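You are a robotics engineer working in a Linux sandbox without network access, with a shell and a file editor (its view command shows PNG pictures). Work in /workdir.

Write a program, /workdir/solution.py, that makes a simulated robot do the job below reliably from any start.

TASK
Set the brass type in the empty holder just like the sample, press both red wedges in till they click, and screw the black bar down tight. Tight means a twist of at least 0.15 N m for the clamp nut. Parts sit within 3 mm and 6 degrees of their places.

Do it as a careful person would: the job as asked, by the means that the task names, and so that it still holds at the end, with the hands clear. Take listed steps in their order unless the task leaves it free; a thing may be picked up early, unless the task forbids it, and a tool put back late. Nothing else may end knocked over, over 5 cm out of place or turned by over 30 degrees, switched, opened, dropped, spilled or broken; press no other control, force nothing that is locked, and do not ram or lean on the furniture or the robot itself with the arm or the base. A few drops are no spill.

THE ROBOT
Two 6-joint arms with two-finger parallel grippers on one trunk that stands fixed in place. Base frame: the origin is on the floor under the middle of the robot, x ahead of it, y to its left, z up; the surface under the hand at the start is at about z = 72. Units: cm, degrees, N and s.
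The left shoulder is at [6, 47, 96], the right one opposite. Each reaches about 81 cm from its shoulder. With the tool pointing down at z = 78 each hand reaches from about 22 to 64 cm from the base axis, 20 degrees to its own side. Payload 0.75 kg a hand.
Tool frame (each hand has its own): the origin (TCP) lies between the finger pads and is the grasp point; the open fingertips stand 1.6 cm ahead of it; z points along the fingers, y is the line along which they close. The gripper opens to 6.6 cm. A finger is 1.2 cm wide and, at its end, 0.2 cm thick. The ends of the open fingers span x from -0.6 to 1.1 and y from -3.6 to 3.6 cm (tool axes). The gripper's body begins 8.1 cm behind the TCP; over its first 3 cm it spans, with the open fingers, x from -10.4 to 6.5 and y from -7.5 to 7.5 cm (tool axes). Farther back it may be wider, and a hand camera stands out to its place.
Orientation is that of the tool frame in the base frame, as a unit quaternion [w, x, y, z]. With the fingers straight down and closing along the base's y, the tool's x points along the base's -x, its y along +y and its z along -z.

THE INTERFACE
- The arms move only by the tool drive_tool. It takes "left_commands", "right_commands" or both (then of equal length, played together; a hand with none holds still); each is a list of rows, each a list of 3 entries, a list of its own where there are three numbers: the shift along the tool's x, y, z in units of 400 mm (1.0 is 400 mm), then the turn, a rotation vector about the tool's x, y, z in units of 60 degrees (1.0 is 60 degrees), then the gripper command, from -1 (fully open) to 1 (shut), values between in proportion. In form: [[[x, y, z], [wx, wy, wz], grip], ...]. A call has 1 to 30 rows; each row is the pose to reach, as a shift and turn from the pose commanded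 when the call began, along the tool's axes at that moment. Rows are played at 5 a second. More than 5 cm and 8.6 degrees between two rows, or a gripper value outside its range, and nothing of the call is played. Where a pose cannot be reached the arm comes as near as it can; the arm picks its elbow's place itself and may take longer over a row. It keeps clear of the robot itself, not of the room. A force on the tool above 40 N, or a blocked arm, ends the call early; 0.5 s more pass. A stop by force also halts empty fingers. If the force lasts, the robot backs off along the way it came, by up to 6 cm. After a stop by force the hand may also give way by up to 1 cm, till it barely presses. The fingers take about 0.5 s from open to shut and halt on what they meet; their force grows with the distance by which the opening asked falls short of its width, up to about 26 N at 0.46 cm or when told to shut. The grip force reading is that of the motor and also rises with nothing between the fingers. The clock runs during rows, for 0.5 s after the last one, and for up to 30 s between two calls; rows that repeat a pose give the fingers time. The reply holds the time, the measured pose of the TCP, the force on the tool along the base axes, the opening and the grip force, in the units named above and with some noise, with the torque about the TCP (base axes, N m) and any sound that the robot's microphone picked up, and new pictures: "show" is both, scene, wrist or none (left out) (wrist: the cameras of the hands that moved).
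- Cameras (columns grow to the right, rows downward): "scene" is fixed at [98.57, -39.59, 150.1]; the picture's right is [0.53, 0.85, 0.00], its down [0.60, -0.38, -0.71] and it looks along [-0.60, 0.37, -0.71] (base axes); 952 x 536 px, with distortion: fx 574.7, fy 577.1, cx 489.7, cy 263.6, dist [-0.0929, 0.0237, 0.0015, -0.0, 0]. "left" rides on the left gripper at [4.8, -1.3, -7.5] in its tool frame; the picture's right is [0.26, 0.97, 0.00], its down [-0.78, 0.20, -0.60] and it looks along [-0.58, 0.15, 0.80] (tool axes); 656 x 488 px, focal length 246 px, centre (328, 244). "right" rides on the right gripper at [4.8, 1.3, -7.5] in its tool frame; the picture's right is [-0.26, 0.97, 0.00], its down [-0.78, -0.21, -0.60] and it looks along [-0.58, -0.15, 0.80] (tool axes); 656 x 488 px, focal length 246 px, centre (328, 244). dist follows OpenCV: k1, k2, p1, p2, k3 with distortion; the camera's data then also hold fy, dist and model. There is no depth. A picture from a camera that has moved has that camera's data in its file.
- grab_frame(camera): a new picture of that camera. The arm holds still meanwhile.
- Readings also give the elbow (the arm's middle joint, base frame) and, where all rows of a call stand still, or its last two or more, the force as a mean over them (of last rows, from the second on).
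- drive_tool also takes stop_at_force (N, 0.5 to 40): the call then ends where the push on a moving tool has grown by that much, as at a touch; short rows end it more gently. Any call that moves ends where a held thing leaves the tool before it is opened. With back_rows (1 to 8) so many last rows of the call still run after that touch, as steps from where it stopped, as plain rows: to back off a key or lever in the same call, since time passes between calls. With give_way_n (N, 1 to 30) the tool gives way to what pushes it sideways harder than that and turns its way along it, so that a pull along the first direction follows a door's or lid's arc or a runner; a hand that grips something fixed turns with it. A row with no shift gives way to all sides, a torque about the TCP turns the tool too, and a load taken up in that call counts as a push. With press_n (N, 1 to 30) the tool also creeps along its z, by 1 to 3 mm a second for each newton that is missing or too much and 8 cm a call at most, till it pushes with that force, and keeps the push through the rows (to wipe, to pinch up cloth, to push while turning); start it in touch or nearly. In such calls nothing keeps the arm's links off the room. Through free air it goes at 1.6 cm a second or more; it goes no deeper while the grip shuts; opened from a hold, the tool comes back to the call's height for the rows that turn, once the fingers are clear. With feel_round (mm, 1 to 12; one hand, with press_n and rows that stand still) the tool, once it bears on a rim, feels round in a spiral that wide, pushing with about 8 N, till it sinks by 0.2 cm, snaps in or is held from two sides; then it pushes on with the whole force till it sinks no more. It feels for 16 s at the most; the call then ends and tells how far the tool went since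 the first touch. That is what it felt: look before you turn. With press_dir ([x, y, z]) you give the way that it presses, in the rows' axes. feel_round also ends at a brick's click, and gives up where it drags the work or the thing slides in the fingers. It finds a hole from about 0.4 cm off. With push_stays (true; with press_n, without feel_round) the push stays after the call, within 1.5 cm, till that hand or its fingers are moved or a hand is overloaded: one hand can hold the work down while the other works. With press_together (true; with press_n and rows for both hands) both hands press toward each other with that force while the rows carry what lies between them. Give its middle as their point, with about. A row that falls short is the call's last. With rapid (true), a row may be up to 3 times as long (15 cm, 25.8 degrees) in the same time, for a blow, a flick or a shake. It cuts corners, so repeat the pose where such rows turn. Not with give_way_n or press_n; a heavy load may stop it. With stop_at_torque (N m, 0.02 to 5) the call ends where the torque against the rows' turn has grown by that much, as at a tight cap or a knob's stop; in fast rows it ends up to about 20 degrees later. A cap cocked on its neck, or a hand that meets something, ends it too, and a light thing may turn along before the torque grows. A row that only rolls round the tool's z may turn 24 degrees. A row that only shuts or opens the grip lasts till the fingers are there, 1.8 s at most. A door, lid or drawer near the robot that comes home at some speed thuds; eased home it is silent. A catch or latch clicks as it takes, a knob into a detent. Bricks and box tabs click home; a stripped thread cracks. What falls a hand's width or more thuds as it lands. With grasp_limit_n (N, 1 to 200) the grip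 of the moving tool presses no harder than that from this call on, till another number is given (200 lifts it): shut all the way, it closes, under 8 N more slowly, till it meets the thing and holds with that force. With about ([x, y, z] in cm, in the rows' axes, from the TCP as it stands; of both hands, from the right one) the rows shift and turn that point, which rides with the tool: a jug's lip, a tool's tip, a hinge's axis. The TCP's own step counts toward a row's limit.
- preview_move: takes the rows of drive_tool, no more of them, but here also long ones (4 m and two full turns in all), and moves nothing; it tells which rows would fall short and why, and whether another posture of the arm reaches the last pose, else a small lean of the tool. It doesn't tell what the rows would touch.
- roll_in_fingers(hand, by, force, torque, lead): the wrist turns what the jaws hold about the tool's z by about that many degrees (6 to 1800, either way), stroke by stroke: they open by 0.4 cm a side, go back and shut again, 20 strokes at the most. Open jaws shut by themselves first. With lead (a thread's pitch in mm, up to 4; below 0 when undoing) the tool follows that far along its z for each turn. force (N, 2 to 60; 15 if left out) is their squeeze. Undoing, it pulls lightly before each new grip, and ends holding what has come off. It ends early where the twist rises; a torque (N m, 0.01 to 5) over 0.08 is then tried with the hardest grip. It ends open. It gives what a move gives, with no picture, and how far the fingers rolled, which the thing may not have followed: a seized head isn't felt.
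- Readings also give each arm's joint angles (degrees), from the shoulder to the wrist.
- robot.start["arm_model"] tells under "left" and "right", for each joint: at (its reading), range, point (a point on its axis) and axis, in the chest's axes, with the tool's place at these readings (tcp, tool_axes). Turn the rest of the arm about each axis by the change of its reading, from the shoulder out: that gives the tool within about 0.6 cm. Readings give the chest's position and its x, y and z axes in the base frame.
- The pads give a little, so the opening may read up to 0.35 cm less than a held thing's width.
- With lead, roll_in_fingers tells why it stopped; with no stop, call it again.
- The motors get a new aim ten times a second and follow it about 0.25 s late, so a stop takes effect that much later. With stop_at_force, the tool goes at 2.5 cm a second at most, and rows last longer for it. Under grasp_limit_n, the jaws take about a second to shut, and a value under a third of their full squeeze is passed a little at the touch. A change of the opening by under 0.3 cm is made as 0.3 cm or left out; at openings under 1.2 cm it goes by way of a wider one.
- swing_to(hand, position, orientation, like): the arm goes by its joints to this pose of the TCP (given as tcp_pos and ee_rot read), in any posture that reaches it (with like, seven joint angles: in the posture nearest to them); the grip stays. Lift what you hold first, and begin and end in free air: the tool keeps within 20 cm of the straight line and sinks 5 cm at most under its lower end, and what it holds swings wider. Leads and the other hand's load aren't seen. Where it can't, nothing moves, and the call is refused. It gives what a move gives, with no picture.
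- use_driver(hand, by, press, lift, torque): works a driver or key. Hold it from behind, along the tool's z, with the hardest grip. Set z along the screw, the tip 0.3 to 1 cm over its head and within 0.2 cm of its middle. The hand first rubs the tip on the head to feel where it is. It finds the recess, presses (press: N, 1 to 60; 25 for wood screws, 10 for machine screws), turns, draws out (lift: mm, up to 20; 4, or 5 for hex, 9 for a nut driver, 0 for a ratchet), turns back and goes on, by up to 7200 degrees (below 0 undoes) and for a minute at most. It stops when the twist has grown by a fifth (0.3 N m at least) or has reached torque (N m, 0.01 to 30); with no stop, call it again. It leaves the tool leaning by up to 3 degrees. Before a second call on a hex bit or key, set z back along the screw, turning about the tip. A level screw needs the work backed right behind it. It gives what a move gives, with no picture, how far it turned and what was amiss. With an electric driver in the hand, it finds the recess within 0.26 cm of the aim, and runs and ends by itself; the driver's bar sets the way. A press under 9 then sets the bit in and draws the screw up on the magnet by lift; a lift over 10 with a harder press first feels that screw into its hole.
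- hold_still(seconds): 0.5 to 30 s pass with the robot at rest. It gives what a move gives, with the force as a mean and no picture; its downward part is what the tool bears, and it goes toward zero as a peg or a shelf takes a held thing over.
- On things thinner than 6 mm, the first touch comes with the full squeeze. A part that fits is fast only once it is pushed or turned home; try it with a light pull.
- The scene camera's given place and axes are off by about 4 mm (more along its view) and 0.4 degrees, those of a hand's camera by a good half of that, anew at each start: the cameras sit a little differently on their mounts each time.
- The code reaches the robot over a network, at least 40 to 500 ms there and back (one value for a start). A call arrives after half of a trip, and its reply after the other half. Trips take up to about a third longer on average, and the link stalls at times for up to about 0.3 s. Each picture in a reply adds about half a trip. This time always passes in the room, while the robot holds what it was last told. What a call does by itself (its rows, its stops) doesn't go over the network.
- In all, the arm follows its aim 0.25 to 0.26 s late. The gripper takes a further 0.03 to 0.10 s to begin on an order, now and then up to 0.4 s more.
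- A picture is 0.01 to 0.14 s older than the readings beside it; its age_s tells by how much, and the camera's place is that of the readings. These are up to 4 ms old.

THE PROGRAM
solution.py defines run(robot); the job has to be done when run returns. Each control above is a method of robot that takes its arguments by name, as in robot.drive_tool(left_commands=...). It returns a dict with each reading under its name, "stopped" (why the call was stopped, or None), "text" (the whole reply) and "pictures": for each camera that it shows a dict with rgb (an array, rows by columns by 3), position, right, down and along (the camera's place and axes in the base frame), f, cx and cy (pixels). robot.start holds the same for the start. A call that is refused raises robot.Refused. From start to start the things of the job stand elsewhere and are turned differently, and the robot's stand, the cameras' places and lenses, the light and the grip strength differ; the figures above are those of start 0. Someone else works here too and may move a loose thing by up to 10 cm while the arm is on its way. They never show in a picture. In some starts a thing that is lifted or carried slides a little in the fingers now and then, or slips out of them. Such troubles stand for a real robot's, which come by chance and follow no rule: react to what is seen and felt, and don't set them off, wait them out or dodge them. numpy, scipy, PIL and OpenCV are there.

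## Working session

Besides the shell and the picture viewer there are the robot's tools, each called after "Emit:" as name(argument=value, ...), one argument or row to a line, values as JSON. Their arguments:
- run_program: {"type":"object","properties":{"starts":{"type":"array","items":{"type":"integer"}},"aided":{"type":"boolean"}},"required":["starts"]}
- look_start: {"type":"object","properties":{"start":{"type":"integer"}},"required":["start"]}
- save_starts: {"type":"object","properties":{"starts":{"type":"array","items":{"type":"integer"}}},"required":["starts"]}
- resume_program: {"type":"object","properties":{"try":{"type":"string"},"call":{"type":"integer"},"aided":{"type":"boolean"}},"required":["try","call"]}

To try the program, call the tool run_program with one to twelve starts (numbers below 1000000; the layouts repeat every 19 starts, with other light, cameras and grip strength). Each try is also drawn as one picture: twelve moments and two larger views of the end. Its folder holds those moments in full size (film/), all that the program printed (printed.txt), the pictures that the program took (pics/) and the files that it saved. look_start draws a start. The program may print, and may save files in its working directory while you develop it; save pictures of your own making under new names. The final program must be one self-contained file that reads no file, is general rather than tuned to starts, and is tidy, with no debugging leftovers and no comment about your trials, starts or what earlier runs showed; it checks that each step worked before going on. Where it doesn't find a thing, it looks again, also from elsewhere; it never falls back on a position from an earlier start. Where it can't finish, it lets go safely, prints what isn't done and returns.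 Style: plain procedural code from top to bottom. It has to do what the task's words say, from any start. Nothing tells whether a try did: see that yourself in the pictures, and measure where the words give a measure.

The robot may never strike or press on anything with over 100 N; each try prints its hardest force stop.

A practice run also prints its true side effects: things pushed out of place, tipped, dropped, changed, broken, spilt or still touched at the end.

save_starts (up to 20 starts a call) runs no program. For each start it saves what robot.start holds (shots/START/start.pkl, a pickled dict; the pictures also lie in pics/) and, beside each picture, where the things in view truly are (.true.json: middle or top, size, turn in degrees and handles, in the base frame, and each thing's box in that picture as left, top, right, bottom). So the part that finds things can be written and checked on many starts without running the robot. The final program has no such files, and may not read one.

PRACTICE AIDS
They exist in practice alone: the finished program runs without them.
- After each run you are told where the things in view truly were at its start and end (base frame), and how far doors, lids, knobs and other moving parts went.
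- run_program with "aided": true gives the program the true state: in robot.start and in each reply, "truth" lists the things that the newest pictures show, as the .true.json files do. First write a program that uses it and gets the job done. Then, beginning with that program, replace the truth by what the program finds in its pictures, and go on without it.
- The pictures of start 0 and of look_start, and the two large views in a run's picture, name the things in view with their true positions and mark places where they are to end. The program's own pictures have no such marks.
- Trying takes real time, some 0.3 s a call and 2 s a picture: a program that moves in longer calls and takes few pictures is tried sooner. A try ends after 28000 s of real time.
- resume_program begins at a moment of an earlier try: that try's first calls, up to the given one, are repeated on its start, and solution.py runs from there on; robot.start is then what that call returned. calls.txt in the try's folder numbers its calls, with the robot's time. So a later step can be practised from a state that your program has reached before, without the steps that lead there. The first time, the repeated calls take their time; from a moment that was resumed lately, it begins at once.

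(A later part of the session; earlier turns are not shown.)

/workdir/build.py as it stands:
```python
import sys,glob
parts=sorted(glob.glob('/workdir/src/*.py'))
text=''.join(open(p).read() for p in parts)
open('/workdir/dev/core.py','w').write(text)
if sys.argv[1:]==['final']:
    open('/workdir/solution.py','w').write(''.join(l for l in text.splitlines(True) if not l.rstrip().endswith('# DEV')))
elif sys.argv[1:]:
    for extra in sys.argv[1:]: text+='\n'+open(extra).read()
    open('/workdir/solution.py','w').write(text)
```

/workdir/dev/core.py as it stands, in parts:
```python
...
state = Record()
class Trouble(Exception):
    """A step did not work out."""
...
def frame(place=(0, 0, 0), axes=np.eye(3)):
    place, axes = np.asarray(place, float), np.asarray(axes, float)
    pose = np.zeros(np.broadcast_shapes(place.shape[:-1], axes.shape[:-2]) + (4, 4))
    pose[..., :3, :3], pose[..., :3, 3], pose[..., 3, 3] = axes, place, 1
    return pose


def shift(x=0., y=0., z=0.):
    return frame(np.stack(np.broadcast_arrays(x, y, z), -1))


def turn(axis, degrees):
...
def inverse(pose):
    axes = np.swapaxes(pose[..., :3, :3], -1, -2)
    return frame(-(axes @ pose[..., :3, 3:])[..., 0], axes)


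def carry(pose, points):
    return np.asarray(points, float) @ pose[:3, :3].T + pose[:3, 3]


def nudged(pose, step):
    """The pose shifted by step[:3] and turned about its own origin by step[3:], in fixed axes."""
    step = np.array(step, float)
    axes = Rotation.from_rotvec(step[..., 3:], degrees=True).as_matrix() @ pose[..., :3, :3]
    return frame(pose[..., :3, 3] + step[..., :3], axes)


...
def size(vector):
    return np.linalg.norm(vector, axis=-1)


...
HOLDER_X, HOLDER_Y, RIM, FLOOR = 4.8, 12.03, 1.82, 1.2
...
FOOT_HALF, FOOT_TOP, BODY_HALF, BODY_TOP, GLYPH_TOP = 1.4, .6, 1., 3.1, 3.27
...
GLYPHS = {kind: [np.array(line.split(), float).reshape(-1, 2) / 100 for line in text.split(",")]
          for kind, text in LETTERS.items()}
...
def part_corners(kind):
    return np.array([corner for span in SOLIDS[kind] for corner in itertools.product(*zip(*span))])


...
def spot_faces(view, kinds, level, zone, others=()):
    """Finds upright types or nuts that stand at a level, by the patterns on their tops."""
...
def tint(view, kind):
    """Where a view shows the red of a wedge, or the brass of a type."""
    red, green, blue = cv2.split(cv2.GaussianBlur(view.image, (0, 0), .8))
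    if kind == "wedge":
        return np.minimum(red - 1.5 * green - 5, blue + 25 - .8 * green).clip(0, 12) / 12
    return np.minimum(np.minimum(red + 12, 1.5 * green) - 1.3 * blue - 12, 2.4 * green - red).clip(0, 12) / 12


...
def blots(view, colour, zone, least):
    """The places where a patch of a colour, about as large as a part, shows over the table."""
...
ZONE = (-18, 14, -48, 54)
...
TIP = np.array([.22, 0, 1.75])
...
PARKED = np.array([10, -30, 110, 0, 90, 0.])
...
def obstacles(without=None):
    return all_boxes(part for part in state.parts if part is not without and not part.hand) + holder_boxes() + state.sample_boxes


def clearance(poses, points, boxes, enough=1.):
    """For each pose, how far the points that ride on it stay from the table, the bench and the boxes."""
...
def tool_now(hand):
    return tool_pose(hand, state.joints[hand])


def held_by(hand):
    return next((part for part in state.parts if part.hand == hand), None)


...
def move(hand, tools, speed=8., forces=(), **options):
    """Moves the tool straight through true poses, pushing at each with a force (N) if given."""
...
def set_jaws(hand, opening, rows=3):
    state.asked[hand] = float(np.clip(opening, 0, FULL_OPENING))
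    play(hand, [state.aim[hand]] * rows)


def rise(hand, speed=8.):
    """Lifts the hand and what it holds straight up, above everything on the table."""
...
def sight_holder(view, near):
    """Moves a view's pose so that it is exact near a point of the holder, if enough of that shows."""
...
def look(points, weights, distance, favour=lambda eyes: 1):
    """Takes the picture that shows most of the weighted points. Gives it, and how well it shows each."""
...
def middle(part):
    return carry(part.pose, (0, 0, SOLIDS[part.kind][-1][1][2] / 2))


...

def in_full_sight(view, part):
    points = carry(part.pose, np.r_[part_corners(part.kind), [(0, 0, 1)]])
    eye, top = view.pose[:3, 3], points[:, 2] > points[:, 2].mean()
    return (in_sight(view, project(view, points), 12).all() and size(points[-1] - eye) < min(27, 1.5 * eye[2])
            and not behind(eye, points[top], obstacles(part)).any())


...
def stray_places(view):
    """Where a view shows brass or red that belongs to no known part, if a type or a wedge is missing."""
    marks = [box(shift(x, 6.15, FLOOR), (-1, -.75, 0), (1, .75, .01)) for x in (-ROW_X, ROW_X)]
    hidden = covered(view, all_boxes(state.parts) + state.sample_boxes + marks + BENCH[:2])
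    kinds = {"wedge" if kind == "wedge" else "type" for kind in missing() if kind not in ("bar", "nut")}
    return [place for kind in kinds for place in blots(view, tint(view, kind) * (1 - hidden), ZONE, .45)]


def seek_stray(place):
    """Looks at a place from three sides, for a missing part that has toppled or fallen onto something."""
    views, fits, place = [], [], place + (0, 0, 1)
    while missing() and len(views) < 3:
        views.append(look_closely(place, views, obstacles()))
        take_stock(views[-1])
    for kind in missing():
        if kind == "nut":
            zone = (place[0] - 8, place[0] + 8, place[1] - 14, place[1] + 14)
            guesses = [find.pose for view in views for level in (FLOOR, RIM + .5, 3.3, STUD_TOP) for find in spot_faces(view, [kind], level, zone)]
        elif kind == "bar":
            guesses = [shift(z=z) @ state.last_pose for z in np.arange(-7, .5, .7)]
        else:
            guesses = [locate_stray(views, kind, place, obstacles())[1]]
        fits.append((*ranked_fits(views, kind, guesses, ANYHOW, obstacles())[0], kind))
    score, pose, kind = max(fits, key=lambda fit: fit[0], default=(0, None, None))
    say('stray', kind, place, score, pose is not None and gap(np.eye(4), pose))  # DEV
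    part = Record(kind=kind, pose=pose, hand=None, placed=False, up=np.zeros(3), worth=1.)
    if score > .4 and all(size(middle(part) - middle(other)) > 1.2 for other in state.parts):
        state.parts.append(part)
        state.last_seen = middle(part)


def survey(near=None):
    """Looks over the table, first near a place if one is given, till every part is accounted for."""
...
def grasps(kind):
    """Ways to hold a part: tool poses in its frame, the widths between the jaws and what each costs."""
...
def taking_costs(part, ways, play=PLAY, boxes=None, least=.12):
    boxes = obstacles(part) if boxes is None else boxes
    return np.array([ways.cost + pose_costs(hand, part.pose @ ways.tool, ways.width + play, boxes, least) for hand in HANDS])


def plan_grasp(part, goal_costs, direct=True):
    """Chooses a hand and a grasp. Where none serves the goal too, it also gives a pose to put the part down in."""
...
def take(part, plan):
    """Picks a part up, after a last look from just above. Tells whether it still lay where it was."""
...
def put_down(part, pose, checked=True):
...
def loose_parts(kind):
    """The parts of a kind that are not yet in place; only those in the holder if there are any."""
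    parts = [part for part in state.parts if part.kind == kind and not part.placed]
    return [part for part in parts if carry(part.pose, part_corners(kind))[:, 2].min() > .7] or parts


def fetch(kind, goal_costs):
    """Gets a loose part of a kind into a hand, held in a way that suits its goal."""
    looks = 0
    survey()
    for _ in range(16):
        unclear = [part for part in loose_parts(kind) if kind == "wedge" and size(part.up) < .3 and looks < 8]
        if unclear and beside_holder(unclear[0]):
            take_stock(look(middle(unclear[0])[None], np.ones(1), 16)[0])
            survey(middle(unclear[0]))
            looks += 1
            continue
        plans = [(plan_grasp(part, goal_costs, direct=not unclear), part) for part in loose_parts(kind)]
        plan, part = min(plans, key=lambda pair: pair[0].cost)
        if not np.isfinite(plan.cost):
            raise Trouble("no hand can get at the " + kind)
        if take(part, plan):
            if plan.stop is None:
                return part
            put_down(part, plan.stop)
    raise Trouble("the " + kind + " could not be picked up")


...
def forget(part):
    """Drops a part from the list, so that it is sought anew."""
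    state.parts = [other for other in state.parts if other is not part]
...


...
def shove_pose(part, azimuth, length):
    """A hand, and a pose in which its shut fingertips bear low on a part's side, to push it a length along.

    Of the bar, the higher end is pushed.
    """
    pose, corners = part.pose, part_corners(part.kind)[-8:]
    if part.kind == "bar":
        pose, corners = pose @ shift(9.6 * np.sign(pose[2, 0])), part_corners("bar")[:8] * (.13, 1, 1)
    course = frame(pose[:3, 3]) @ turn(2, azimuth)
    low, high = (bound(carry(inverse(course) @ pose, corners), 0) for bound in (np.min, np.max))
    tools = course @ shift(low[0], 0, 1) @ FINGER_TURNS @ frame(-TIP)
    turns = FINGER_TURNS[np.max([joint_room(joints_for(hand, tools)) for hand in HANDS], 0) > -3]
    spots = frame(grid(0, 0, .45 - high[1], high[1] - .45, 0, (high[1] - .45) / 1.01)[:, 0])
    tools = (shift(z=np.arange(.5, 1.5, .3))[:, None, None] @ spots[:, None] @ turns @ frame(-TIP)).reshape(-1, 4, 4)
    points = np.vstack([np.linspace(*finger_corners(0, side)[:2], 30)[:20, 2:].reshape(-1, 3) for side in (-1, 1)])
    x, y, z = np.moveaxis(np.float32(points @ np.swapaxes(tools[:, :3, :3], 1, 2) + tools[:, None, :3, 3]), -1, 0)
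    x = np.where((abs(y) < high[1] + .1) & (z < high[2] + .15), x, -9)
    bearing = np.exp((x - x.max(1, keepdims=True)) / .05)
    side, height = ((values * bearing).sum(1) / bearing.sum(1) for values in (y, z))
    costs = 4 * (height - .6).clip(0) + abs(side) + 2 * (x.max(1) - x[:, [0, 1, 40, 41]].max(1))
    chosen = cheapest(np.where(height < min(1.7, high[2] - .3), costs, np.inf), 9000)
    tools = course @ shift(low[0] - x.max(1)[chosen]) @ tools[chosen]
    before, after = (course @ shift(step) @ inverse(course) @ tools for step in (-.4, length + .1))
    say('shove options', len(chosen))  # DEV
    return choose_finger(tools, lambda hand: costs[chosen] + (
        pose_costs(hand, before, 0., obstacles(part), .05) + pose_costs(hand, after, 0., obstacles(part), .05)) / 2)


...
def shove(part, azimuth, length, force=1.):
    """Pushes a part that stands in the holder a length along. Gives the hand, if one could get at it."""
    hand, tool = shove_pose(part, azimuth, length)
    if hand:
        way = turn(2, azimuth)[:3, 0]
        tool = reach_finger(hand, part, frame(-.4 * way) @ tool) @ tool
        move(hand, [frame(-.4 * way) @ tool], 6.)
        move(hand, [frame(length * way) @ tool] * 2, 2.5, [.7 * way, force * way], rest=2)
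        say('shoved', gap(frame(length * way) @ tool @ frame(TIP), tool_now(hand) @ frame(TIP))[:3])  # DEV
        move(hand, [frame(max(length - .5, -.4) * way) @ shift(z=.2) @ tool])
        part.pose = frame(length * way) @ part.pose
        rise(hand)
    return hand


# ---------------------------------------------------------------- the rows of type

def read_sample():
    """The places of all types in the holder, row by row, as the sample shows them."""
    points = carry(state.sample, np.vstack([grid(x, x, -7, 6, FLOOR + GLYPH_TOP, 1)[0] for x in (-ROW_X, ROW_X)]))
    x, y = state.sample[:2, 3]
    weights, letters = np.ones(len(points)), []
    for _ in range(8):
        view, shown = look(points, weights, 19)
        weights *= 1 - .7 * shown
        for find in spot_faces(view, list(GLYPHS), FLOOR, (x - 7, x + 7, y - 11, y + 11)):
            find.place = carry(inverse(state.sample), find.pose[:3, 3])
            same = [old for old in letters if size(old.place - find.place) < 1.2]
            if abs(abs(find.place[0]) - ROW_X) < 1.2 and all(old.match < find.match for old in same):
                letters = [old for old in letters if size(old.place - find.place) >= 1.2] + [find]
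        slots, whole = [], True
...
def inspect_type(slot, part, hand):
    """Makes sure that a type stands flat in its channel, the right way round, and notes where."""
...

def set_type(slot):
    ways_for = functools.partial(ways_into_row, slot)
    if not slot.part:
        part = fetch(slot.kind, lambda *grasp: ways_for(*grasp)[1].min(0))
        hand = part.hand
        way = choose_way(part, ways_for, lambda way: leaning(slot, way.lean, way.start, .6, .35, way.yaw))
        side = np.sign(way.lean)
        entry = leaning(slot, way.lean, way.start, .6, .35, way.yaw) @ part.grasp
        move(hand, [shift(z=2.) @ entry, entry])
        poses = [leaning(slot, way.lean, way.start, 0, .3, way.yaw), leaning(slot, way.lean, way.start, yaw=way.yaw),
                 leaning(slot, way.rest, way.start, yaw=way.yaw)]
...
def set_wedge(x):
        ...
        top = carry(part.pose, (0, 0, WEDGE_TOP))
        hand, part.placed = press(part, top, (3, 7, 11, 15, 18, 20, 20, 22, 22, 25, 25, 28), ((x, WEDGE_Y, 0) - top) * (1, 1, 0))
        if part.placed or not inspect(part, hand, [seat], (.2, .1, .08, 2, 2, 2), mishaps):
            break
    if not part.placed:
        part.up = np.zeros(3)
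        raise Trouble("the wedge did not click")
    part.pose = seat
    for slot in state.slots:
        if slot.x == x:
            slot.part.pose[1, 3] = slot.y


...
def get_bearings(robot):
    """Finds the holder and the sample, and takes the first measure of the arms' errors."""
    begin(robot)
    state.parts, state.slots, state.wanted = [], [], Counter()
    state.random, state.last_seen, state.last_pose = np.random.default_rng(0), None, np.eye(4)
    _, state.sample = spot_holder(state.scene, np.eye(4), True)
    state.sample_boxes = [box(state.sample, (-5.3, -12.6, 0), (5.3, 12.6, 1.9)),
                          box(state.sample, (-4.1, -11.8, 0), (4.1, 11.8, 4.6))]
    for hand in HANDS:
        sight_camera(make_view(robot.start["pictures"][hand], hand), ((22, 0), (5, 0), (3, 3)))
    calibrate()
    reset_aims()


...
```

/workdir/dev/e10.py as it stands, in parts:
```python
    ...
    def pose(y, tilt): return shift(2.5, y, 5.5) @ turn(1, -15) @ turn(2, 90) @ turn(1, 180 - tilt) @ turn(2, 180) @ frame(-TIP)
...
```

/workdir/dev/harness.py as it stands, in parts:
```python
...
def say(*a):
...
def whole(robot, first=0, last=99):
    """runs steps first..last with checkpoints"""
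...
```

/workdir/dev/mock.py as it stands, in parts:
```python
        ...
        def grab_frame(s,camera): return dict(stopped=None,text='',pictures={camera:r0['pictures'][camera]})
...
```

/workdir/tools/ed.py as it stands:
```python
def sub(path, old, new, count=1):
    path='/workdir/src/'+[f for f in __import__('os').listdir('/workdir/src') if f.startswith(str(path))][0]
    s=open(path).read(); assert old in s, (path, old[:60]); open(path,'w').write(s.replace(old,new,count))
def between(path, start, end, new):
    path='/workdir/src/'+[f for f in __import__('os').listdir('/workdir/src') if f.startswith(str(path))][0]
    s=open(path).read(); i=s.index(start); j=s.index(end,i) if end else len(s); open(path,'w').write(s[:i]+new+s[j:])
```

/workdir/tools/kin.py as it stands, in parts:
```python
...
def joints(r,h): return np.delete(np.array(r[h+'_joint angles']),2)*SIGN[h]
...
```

```bash
cd /workdir/tools; cat > e5.py <<'E'
from ed import *
sub(60,'''for place in blots(view, tint(view, kind) * (1 - hidden), ZONE, .45)]''','''for place in blots(view, tint(view, kind) * (1 - hidden), zone, .4)]''')
sub(60,'''    kinds = {"wedge" if kind''','''    zone = np.add(ZONE, (2.5, -2.5, 0, 0))
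    kinds = {"wedge" if kind''')
sub(60,'''    part = Record(kind=kind, pose=pose, hand=None, placed=False, up=np.zeros(3), worth=1.)
    if score > .4 and all(size(middle(part) - middle(other)) > 1.2 for other in state.parts):
''','''    part = Record(kind=kind, pose=pose, hand=None, placed=False, up=np.zeros(3), worth=1.)
    if score > .4 and all(size(middle(part) - middle(other)) > 1.2 for other in state.parts) and abs(part_room(part)) < .6:
''')
sub(60,'''def in_full_sight''','''def part_room(part, step=np.eye(4)):
    """How far a part stays from the table and the other things, once it is moved by a step."""
    points = np.vstack([np.linspace(a, b, 7) for a, b in itertools.combinations(part_corners(part.kind), 2)])
    return clearance((step @ part.pose)[None], points, obstacles(part))[0]


def in_full_sight''')
sub(70,'''    course = frame(pose[:3, 3]) @ turn(2, azimuth)
    low, high = (bound(carry(inverse(course) @ pose, corners), 0) for bound in (np.min, np.max))
''','''    corners = carry(pose, corners)
    course = shift(*corners.mean(0)[:2], corners[:, 2].min()) @ turn(2, azimuth)
    low, high = (bound(carry(inverse(course), corners), 0) for bound in (np.min, np.max))
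''')
sub(70,'''"""Pushes a part that stands in the holder a length along.''','''"""Pushes a part a length along.''')
sub(70,'''        if not np.isfinite(plan.cost):
            raise Trouble("no hand can get at the " + kind)
        if take(part, plan):
            if plan.stop is None:
                return part
            put_down(part, plan.stop)
''','''        upright = part.pose[2, 2] > .7
        if not np.isfinite(plan.cost):
            work_loose(part)
        elif take(part, plan):
            if plan.stop is None:
                return part
            put_down(part, plan.stop)
            if kind in GLYPHS and not upright and part.pose[2, 2] > .7:
                forget(part)
        survey(state.last_seen)
''')
sub(70,'''        plans = [(plan_grasp(part, goal_costs, direct=not unclear), part) for part in loose_parts(kind)]
''','''        plans = [(plan_grasp(part, goal_costs, not unclear and (kind not in GLYPHS or part.pose[2, 2] > .7)), part)
                 for part in loose_parts(kind)]
''')
between(70,'''        part.pose = frame(length * way) @ part.pose
        rise(hand)
    return hand''',None,'''        part.pose = frame(length * way) @ part.pose
        rise(hand)
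    return hand


def work_loose(part):
    """Pushes a part that no hand can take toward a place where one could."""
    pushes = []
    for azimuth, length in itertools.product(range(0, 360, 30), (.8, 1.6, 3.)):
        way = turn(2, azimuth)[:3, 0]
        if min(part_room(part, frame(share * length * way) @ shift(z=.3)) for share in (.5, 1)) > min(part_room(part), 0):
            moved = Record(kind=part.kind, pose=frame(length * way) @ part.pose)
            cost = taking_costs(moved, grasps(part.kind), boxes=obstacles(part), least=-.1).min()
            pushes.append((min(cost, 30) + way[0] * length + state.random.uniform(), azimuth, length))
    for _, azimuth, length in sorted(pushes)[:12]:
        if shove(part, azimuth, length):
            say('worked loose', part.kind, azimuth, length)  # DEV
            return forget(part)
    raise Trouble("no hand can get at the " + part.kind)
''')
sub(80,'''def set_type(slot):
    ways_for = functools.partial(ways_into_row, slot)
''','''def check_rows():
    """Looks whether the types that were set still stand in their rows; any that does not is to be set anew."""
    slots = [slot for slot in state.slots if slot.part]
    for _ in range(2):
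        if slots:
            view = look(np.array([carry(slot.part.pose, (0, 0, GLYPH_TOP)) for slot in slots]), np.ones(len(slots)), 19)[0]
            sight_holder(view, (0, 0, RIM))
            for find in spot_faces(view, list(GLYPHS), FLOOR, (-6, 6, -10, 10)):
                slots = [slot for slot in slots if slot.kind != find.kind or size(middle(slot.part) - middle(find)) > .5]
    say('rows in doubt', *[slot.kind for slot in slots])  # DEV
    for slot in slots:
        inspect_type(slot, slot.part, look(middle(slot.part)[None], np.ones(1), 16)[0].hand)


def fill_rows(count):
    """Makes sure that the first so many places are filled."""
    if state.rows_in_doubt:
        check_rows()
    state.rows_in_doubt = True
    for slot in state.slots[:count]:
        if not slot.part or slot is state.slots[count - 1]:
            set_type(slot)
    state.rows_in_doubt = False


def set_type(slot):
    ways_for = functools.partial(ways_into_row, slot)
''')
sub(95,'''    for slot in state.slots:
        yield "setting the " + slot.kind, functools.partial(set_type, slot)
''','''    for count, slot in enumerate(state.slots, 1):
        yield "setting the " + slot.kind, functools.partial(fill_rows, count)
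''')
sub(95,'''state.parts, state.slots, state.wanted = [], [], Counter()''','''state.parts, state.slots, state.wanted, state.rows_in_doubt = [], [], Counter(), False''')
E
python e5.py; cd ..; cat > dev/drops.py <<'E'
DROP = dict(count=0, done=set(), rng=None)
def drop_now(hand, why):
    part = held_by(hand); set_jaws(hand, 5., 3); set_jaws(hand, 0., 3)
    inv = inverse(nudged(state.site, state.values[:6])); r = state.robot.grab_frame(camera='scene')
    name = {'wedge': 'wedge', 'nut': 'nut', 'bar': 'bar', 'flower': 'flower'}.get(part.kind, 'r %s type' % part.kind.lower())
    say('DROP', why, part.kind, carry(tool_now(hand), TIP), *['%s y%d t%d' % (carry(inv, t['centre']).round(1), t['yaw'], t['tilt']) for t in r.get('truth', []) if name in t['name']])
    raise Trouble('dropped')
def wants(kind, chance):
    key = (kind, sum(p.placed for p in state.parts))
    if key in DROP['done']: return False
    if DROP['rng'].uniform() < chance: DROP['done'].add(key); return True
    return False
plain_travel, plain_see = travel, see_in_hand
def travel(hand, goal):
    part = held_by(hand)
    if part and goal is not PARKED and wants(part.kind, CHANCE / 3):
        t = DROP['rng'].uniform(.2, 1); plain_travel(hand, state.joints[hand] * (1 - t) + goal * t - [0, 4 * t * (1 - t) * 3, 0, 0, 0, 0]); drop_now(hand, 'travel')
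    plain_travel(hand, goal)
def see_in_hand(part, over_holder=False):
    if over_holder and wants(part.kind, CHANCE * 2 / 3):
        if part.kind not in ('bar', 'nut'): move(part.hand, [shift(z=-DROP['rng'].uniform(0, 3) * (part.kind != 'wedge')) @ tool_now(part.hand)])
        drop_now(part.hand, 'holder')
    plain_see(part, over_holder)
CHANCE = .4
def main(robot):
    state.robot = robot
    get_bearings(robot)
    DROP['rng'] = np.random.default_rng(int(abs(robot.start['left_tcp_pos'][0] * 1000 + state.site[1, 3] * 100)))
    whole(robot, 0, 15)
E
python build.py dev/harness.py dev/drops.py; cat dev/mock.py | head -30
```

```text
"""kinematic mock robot: catches crashes before a real run"""
import sys,importlib.util,numpy as np,pickle,os
def mock(M,start):
    sys.path.insert(0,'/workdir/tools');from common import load
    r0=load(start)
    class R:
        class Refused(Exception): pass
        def __init__(s):
            s.start=r0;s.t=0;s.w={h:6.6 for h in M.HANDS}
            s.T={h:M.frame(r0[h+'_tcp_pos'],M.Rotation.from_quat(np.roll(r0[h+'_ee_rot'],-1)).as_matrix()) for h in M.HANDS}
        def reply(s,show=()):
            r=dict(r0);r.update(stopped=None,text='',clock=s.t,pictures={h:r0['pictures'][h] for h in show})
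            for h in M.HANDS:
                q=M.arm_angles(M.inverse(M.SHOULDER[h])@s.T[h]);assert np.isfinite(q).all()
                q=q+M.SAG*M.weight_torques(h,q);T=M.SHOULDER[h]@M.arm_chain(q)[2]
                r[h+'_tcp_pos']=T[:3,3].round(2).tolist();r[h+'_ee_rot']=np.roll(M.Rotation.from_matrix(T[:3,:3]).as_quat(),1).round(3).tolist()
                r[h+'_joint angles']=np.insert(q*M.JOINT_SIGN[h],2,0).round(1).tolist();r[h+'_width']=s.w[h];r[h+'_mean force']=[0,0,0]
            return r
        def swing_to(s,hand,position,orientation):
            s.T[hand]=M.frame(position,M.Rotation.from_quat(np.roll(orientation,-1)).as_matrix());s.t+=1;return s.reply()
        def hold_still(s,seconds): s.t+=seconds;return s.reply()
        def grab_frame(s,camera): return dict(stopped=None,text='',pictures={camera:r0['pictures'][camera]})
        def drive_tool(s,show='none',**kw):
            hs=[h for h in M.HANDS if h+'_commands' in kw]
            for h in hs:
                rows=kw[h+'_commands'];assert 1<=len(rows)<=30;last=np.eye(4)
                for p,w,g in rows:
                    T=M.nudged(np.eye(4),np.r_[np.array(p)*40,np.array(w)*60]);d=M.gap(last,T);assert M.size(d[:3])<=5 and M.size(d[3:])<=8.6 and -1<=g<=1,(d,g);last=T
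                s.T[h]=s.T[h]@T;s.w[h]=3.3*(1-g)
            s.t+=.2*len(rows)+.6;return s.reply({'none':[],'wrist':hs,'scene':['scene'],'both':hs+['scene']}[show])
```

Emit:
run_program(
  starts=[1,7,2,5,13,14],
  aided=true,
)

```text
start 1: the program ran to its end; ended at 512 s after 153 calls; force stops 0; side effects: none; picture: runs/035_start1/film.png
truly, at the start (base frame, cm): letter k type middle [38.2, 29.0, 73.6], turned 27.0 degrees; letter e type middle [55.3, 38.6, 73.6], turned -100.0 degrees; letter e type middle [42.8, 12.6, 73.6], turned -177.0 degrees; letter p type middle [55.8, 33.7, 73.6], turned 156.0 degrees; letter s type middle [42.9, 27.2, 73.6], turned 11.0 degrees; flower type middle [44.3, 36.4, 73.6], turned 82.0 degrees; letter w type middle [39.0, 2.7, 73.6], turned -70.0 degrees; letter a type middle [47.2, 15.8, 73.6], turned 137.0 degrees; letter r type middle [48.9, 39.0, 73.6], turned 88.0 degrees; letter m type middle [47.7, 27.1, 73.6], turned -2.0 degrees; flower type middle [35.7, 18.2, 73.6], turned 4.0 degrees; clamp bar middle [41.5, -31.4, 73.2], turned -92.0 degrees; red wedge middle [34.5, -11.2, 72.8], turned 21.0 degrees; clamp nut middle [32.1, -4.1, 72.7], turned 33.0 degrees; red wedge middle [37.8, 11.8, 72.8], turned 44.0 degrees; clamp nut middle [36.5, -6.5, 72.7], turned 23.0 degrees
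truly, at the end (base frame, cm): letter k type middle [50.0, -6.9, 74.9], turned -90.0 degrees; letter e type middle [50.1, -4.4, 75.2], turned -91.0 degrees; letter e type middle [42.8, 12.6, 73.6], turned -177.0 degrees; letter p type middle [55.8, 33.7, 73.6], turned 156.0 degrees; letter s type middle [42.9, 27.2, 73.6], turned 11.0 degrees; flower type middle [44.3, 36.4, 73.6], turned 82.0 degrees; letter w type middle [39.0, 2.7, 73.6], turned -70.0 degrees; letter a type middle [47.2, 15.8, 73.6], turned 137.0 degrees; letter r type middle [48.9, 39.0, 73.6], turned 88.0 degrees; letter m type middle [47.7, 27.1, 73.6], turned -2.0 degrees; flower type middle [35.7, 18.2, 73.6], turned 4.0 degrees; clamp bar middle [41.5, -31.4, 73.2], turned -92.0 degrees; red wedge middle [34.5, -11.2, 72.8], turned 21.0 degrees; clamp nut middle [32.1, -4.1, 72.7], turned 33.0 degrees; red wedge middle [37.8, 11.8, 72.8], turned 44.0 degrees; clamp nut middle [36.5, -6.5, 72.7], turned 23.0 degrees
truly, parts that move: bench scale tare button slides from 0 (shut) to 2 (open) mm: -0 at the start, -0 to -0 on the way, -0 at the end
FAILED 3 setting the E not to be found: E
clock 511.4

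start 7: the program ran to its end; ended at 678 s after 241 calls; force stops 0; side effects: none; picture: runs/035_start7/film.png
truly, at the start (base frame, cm): letter k type middle [35.6, 4.9, 73.6], turned -68.0 degrees; letter e type middle [49.9, 1.1, 73.6], turned 0.0 degrees; letter e type middle [32.9, 32.4, 73.6], turned 131.0 degrees; letter p type middle [49.5, -4.2, 73.6], turned 61.0 degrees; letter s type middle [39.4, 30.4, 73.6], turned 23.0 degrees; flower type middle [36.3, 18.5, 73.6], turned 80.0 degrees; letter w type middle [41.1, 40.9, 73.6], turned 149.0 degrees; letter a type middle [47.5, 25.2, 73.6], turned 75.0 degrees; letter r type middle [36.3, -4.2, 73.6], turned -12.0 degrees; letter m type middle [41.8, 35.4, 73.6], turned -80.0 degrees; flower type middle [39.5, 13.5, 73.6], turned 18.0 degrees; clamp bar middle [32.7, -19.9, 73.2], turned -69.0 degrees; red wedge middle [41.2, 19.4, 72.8], turned 48.0 degrees; clamp nut middle [31.7, 12.3, 72.7], turned -110.0 degrees; red wedge middle [49.1, -12.4, 72.8], turned 159.0 degrees; clamp nut middle [27.9, 6.2, 72.7], turned -162.0 degrees
truly, at the end (base frame, cm): letter k type middle [45.1, -6.9, 74.8], turned -90.0 degrees; letter e type middle [45.0, -4.9, 74.9], turned -90.0 degrees; letter e type middle [35.3, 3.6, 72.9], turned 58.0 degrees; letter p type middle [49.5, -4.2, 73.6], turned 61.0 degrees; letter s type middle [39.4, 30.4, 73.6], turned 23.0 degrees; flower type middle [36.3, 18.5, 73.6], turned 80.0 degrees; letter w type middle [41.1, 40.9, 73.6], turned 149.0 degrees; letter a type middle [47.5, 25.2, 73.6], turned 75.0 degrees; letter r type middle [36.3, -4.2, 73.6], turned -12.0 degrees; letter m type middle [41.8, 35.4, 73.6], turned -80.0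 degrees; flower type middle [39.5, 13.5, 73.6], turned 18.0 degrees; clamp bar middle [32.7, -19.9, 73.2], turned -69.0 degrees; red wedge middle [41.2, 19.4, 72.8], turned 48.0 degrees; clamp nut middle [31.7, 12.3, 72.7], turned -110.0 degrees; red wedge middle [49.1, -12.4, 72.8], turned 159.0 degrees; clamp nut middle [27.9, 6.2, 72.7], turned -162.0 degrees
truly, parts that move: bench scale tare button slides from 0 (shut) to 2 (open) mm: -0 at the start, -0 to -0 on the way, -0 at the end
FAILED 4 setting the E not to be found: E
clock 678.1

start 2: the program ran to its end; ended at 1319 s after 411 calls; force stops 0; side effects: none; picture: runs/035_start2/film.png
truly, at the start (base frame, cm): letter k type middle [44.3, -1.4, 73.6], turned 20.0 degrees; letter e type middle [58.9, -9.1, 73.6], turned -6.0 degrees; letter e type middle [47.5, 38.2, 73.6], turned 112.0 degrees; letter p type middle [48.7, 31.8, 73.6], turned 126.0 degrees; letter s type middle [42.6, -14.4, 73.6], turned 73.0 degrees; flower type middle [51.4, 25.2, 73.6], turned 57.0 degrees; letter w type middle [47.4, 13.5, 73.6], turned -177.0 degrees; letter a type middle [56.1, 32.5, 73.6], turned -6.0 degrees; letter r type middle [41.7, 11.7, 73.6], turned 102.0 degrees; letter m type middle [58.0, 13.4, 73.6], turned -116.0 degrees; flower type middle [39.5, 4.4, 73.6], turned -26.0 degrees; clamp bar middle [43.8, -30.8, 73.2], turned -88.0 degrees; red wedge middle [41.7, 20.7, 72.8], turned -152.0 degrees; clamp nut middle [38.3, -24.4, 72.7], turned 167.0 degrees; red wedge middle [42.9, 28.8, 72.8], turned 18.0 degrees; clamp nut middle [48.2, -14.8, 72.7], turned -86.0 degrees
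truly, at the end (base frame, cm): letter k type middle [55.0, -6.9, 74.9], turned -90.0 degrees; letter e type middle [58.8, -8.9, 73.7], turned -3.0 degrees; letter e type middle [42.1, -3.8, 72.9], turned -116.0 degrees; letter p type middle [48.7, 31.8, 73.6], turned 126.0 degrees; letter s type middle [42.6, -14.4, 73.7], turned 72.0 degrees; flower type middle [51.4, 25.2, 73.6], turned 57.0 degrees; letter w type middle [47.4, 13.5, 73.6], turned -177.0 degrees; letter a type middle [56.1, 32.5, 73.6], turned -6.0 degrees; letter r type middle [41.7, 11.7, 73.6], turned 102.0 degrees; letter m type middle [58.0, 13.4, 73.6], turned -116.0 degrees; flower type middle [39.5, 4.4, 73.6], turned -26.0 degrees; clamp bar middle [43.8, -30.8, 73.2], turned -88.0 degrees; red wedge middle [41.7, 20.7, 72.8], turned -152.0 degrees; clamp nut middle [38.3, -24.4, 72.7], turned 167.0 degrees; red wedge middle [42.9, 28.8, 72.8], turned 18.0 degrees; clamp nut middle [48.2, -14.8, 72.7], turned -86.0 degrees
truly, parts that move: bench scale tare button slides from 0 (shut) to 2 (open) mm: -0 at the start, -0 to -0 on the way, -0 at the end
FAILED 3 setting the E not to be found: E
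clock 1318.9

start 5: the program ran to its end; ended at 550 s after 217 calls; force stops 0; side effects: none; picture: runs/035_start5/film.png
truly, at the start (base frame, cm): letter k type middle [56.4, 31.6, 73.6], turned 176.0 degrees; letter e type middle [54.6, 45.0, 73.6], turned 53.0 degrees; letter e type middle [39.7, 42.4, 73.6], turned -5.0 degrees; letter p type middle [44.5, 8.2, 73.6], turned -13.0 degrees; letter s type middle [48.5, -9.6, 73.6], turned -10.0 degrees; flower type middle [47.1, 37.6, 73.6], turned 58.0 degrees; letter w type middle [44.1, 32.1, 73.6], turned 37.0 degrees; letter a type middle [42.1, 23.8, 73.6], turned 164.0 degrees; letter r type middle [52.4, 39.5, 73.6], turned 130.0 degrees; letter m type middle [57.4, 21.1, 73.6], turned 159.0 degrees; flower type middle [49.4, 27.0, 73.6], turned 73.0 degrees; clamp bar middle [42.8, -22.6, 73.2], turned -86.0 degrees; red wedge middle [38.0, -5.9, 72.8], turned -143.0 degrees; clamp nut middle [48.8, -15.2, 72.7], turned 91.0 degrees; red wedge middle [42.7, -1.7, 72.8], turned 148.0 degrees; clamp nut middle [48.0, -30.2, 72.7], turned 43.0 degrees
truly, at the end (base frame, cm): letter k type middle [55.0, -1.9, 74.9], turned -90.0 degrees; letter e type middle [55.0, 0.1, 74.8], turned -90.0 degrees; letter e type middle [49.8, -0.1, 74.5], turned 180.0 degrees; letter p type middle [44.5, 8.2, 73.6], turned -13.0 degrees; letter s type middle [48.5, -9.6, 73.6], turned -10.0 degrees; flower type middle [47.1, 37.6, 73.6], turned 58.0 degrees; letter w type middle [44.1, 32.1, 73.6], turned 37.0 degrees; letter a type middle [42.1, 23.8, 73.6], turned 164.0 degrees; letter r type middle [52.4, 39.5, 73.6], turned 130.0 degrees; letter m type middle [57.4, 21.1, 73.6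], turned 159.0 degrees; flower type middle [49.4, 27.0, 73.6], turned 73.0 degrees; clamp bar middle [42.8, -22.6, 73.2], turned -86.0 degrees; red wedge middle [38.0, -5.9, 72.8], turned -143.0 degrees; clamp nut middle [48.8, -15.2, 72.7], turned 91.0 degrees; red wedge middle [42.7, -1.7, 72.8], turned 148.0 degrees; clamp nut middle [48.0, -30.2, 72.7], turned 43.0 degrees
FAILED 4 setting the E the fingers missed the E
clock 549.7

start 13: the program ran to its end; ended at 187 s after 68 calls; force stops 0; side effects: none; picture: runs/035_start13/film.png
truly, at the start (base frame, cm): letter k type middle [59.2, 35.2, 73.6], turned -138.0 degrees; letter e type middle [53.5, 10.2, 73.6], turned 115.0 degrees; letter e type middle [55.9, 19.2, 73.6], turned 72.0 degrees; letter p type middle [47.1, 6.5, 73.6], turned 31.0 degrees; letter s type middle [53.9, 27.1, 73.6], turned 127.0 degrees; flower type middle [47.3, 13.0, 73.6], turned 105.0 degrees; letter w type middle [49.1, 20.7, 73.6], turned 74.0 degrees; letter a type middle [59.6, 8.5, 73.6], turned 174.0 degrees; letter r type middle [44.6, 25.8, 73.6], turned -83.0 degrees; letter m type middle [63.6, 20.4, 73.6], turned 38.0 degrees; flower type middle [44.3, -8.1, 73.6], turned 169.0 degrees; clamp bar middle [51.6, -38.4, 73.2], turned -76.0 degrees; red wedge middle [45.1, -0.9, 72.8], turned 162.0 degrees; clamp nut middle [48.1, -17.3, 72.7], turned 101.0 degrees; red wedge middle [51.0, 1.8, 72.8], turned 72.0 degrees; clamp nut middle [51.3, -23.8, 72.7], turned -134.0 degrees
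truly, at the end (base frame, cm): letter k type middle [59.2, 35.2, 73.6], turned -138.0 degrees; letter e type middle [53.5, 10.2, 73.6], turned 115.0 degrees; letter e type middle [55.9, 19.2, 73.6], turned 72.0 degrees; letter p type middle [47.1, 6.5, 73.6], turned 31.0 degrees; letter s type middle [53.9, 27.1, 73.6], turned 127.0 degrees; flower type middle [47.3, 13.0, 73.6], turned 105.0 degrees; letter w type middle [49.1, 20.7, 73.6], turned 74.0 degrees; letter a type middle [59.6, 8.5, 73.6], turned 174.0 degrees; letter r type middle [44.6, 25.8, 73.6], turned -83.0 degrees; letter m type middle [63.6, 20.4, 73.6], turned 38.0 degrees; flower type middle [44.3, -8.1, 73.6], turned 169.0 degrees; clamp bar middle [51.6, -38.4, 73.2], turned -76.0 degrees; red wedge middle [45.1, -0.9, 72.8], turned 162.0 degrees; clamp nut middle [48.1, -17.3, 72.7], turned 101.0 degrees; red wedge middle [51.0, 1.8, 72.8], turned 72.0 degrees; clamp nut middle [51.3, -23.8, 72.7], turned -134.0 degrees
FAILED 0 finding the parts not to be found: bar
clock 187.3

start 14: the program ran to its end; ended at 1233 s after 524 calls; force stops 0; side effects: none; picture: runs/035_start14/film.png
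truly, at the start (base frame, cm): letter k type middle [45.7, 27.9, 73.6], turned 86.0 degrees; letter e type middle [51.0, -9.4, 73.6], turned -147.0 degrees; letter e type middle [43.3, 1.6, 73.6], turned -151.0 degrees; letter p type middle [45.1, 39.8, 73.6], turned -83.0 degrees; letter s type middle [57.8, 13.6, 73.6], turned -16.0 degrees; flower type middle [53.5, 40.7, 73.6], turned 21.0 degrees; letter w type middle [49.2, 12.4, 73.6], turned 176.0 degrees; letter a type middle [64.4, 33.8, 73.6], turned 109.0 degrees; letter r type middle [53.2, 31.4, 73.6], turned -69.0 degrees; letter m type middle [60.1, 28.7, 73.6], turned -92.0 degrees; flower type middle [51.6, 17.8, 73.6], turned -144.0 degrees; clamp bar middle [46.0, -27.5, 73.2], turned -102.0 degrees; red wedge middle [63.2, 15.5, 72.8], turned -123.0 degrees; clamp nut middle [45.8, 18.7, 72.7], turned 22.0 degrees; red wedge middle [48.8, 7.7, 72.8], turned 86.0 degrees; clamp nut middle [53.3, -26.2, 72.7], turned 144.0 degrees
truly, at the end (base frame, cm): letter k type middle [45.0, 12.8, 73.0], turned -104.0 degrees; letter e type middle [51.0, -9.4, 73.6], turned -147.0 degrees; letter e type middle [43.3, 1.6, 73.6], turned -151.0 degrees; letter p type middle [45.1, 39.8, 73.6], turned -83.0 degrees; letter s type middle [57.8, 13.6, 73.6], turned -16.0 degrees; flower type middle [53.5, 40.7, 73.6], turned 21.0 degrees; letter w type middle [49.2, 12.4, 73.6], turned 176.0 degrees; letter a type middle [64.4, 33.8, 73.6], turned 109.0 degrees; letter r type middle [53.2, 31.4, 73.6], turned -69.0 degrees; letter m type middle [60.1, 28.7, 73.6], turned -92.0 degrees; flower type middle [51.6, 17.8, 73.6], turned -144.0 degrees; clamp bar middle [46.0, -27.5, 73.2], turned -102.0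 degrees; red wedge middle [63.2, 15.5, 72.8], turned -123.0 degrees; clamp nut middle [45.8, 18.7, 72.7], turned 22.0 degrees; red wedge middle [48.8, 7.7, 72.8], turned 86.0 degrees; clamp nut middle [53.3, -26.2, 72.7], turned 144.0 degrees
FAILED 2 setting the K not to be found: K
clock 1232.5
```

```bash
cd /workdir; ls; wc -l src/*; cat s.sh g.sh; ls runs | tail -20
```

```text
build.py
dev
f.sh
g.sh
pics
runs
s.sh
shots
solution.py
src
start0
tools
v
    81 src/10_geometry.py
   170 src/20_arm.py
   161 src/30_camera.py
   191 src/40_calibrate.py
   303 src/50_parts.py
   298 src/60_moves.py
   448 src/70_grasp.py
   205 src/80_rows.py
   117 src/90_clamp.py
    88 src/95_job.py
  2062 total
#!/bin/bash
# s.sh [run] : the say log of the latest (or given) run
d=${1:-$(ls -d /workdir/runs/* | tail -1)}; [ -d "$d" ] || d=/workdir/runs/$1
sed 's/np.float64//g; s/namespace//g; s/  */ /g' $d/say.txt | cut -c1-170
#!/bin/bash
# g.sh run from to [filter-out]
./s.sh $1 | awk -v a=$2 -v b=$3 '$1>=a && $1<=b' | grep -v "holder\|cpu\|checkpoint\|missing\|${4:-zzz}" | sed 's/\[ /[/g; s/ \]/]/g; s/\b0\././g; s/^ //; s/np.int64//g' | cut -d' ' -f1,3- | cut -c1-135 | head -${5:-45}
032_start4
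032_start5
032_start6
032_start9
033_start0
033_start16
033_start3
033_start6
034_start0
034_start14
034_start16
034_start3
034_start6
034_start9
035_start1
035_start13
035_start14
035_start2
035_start5
035_start7
```

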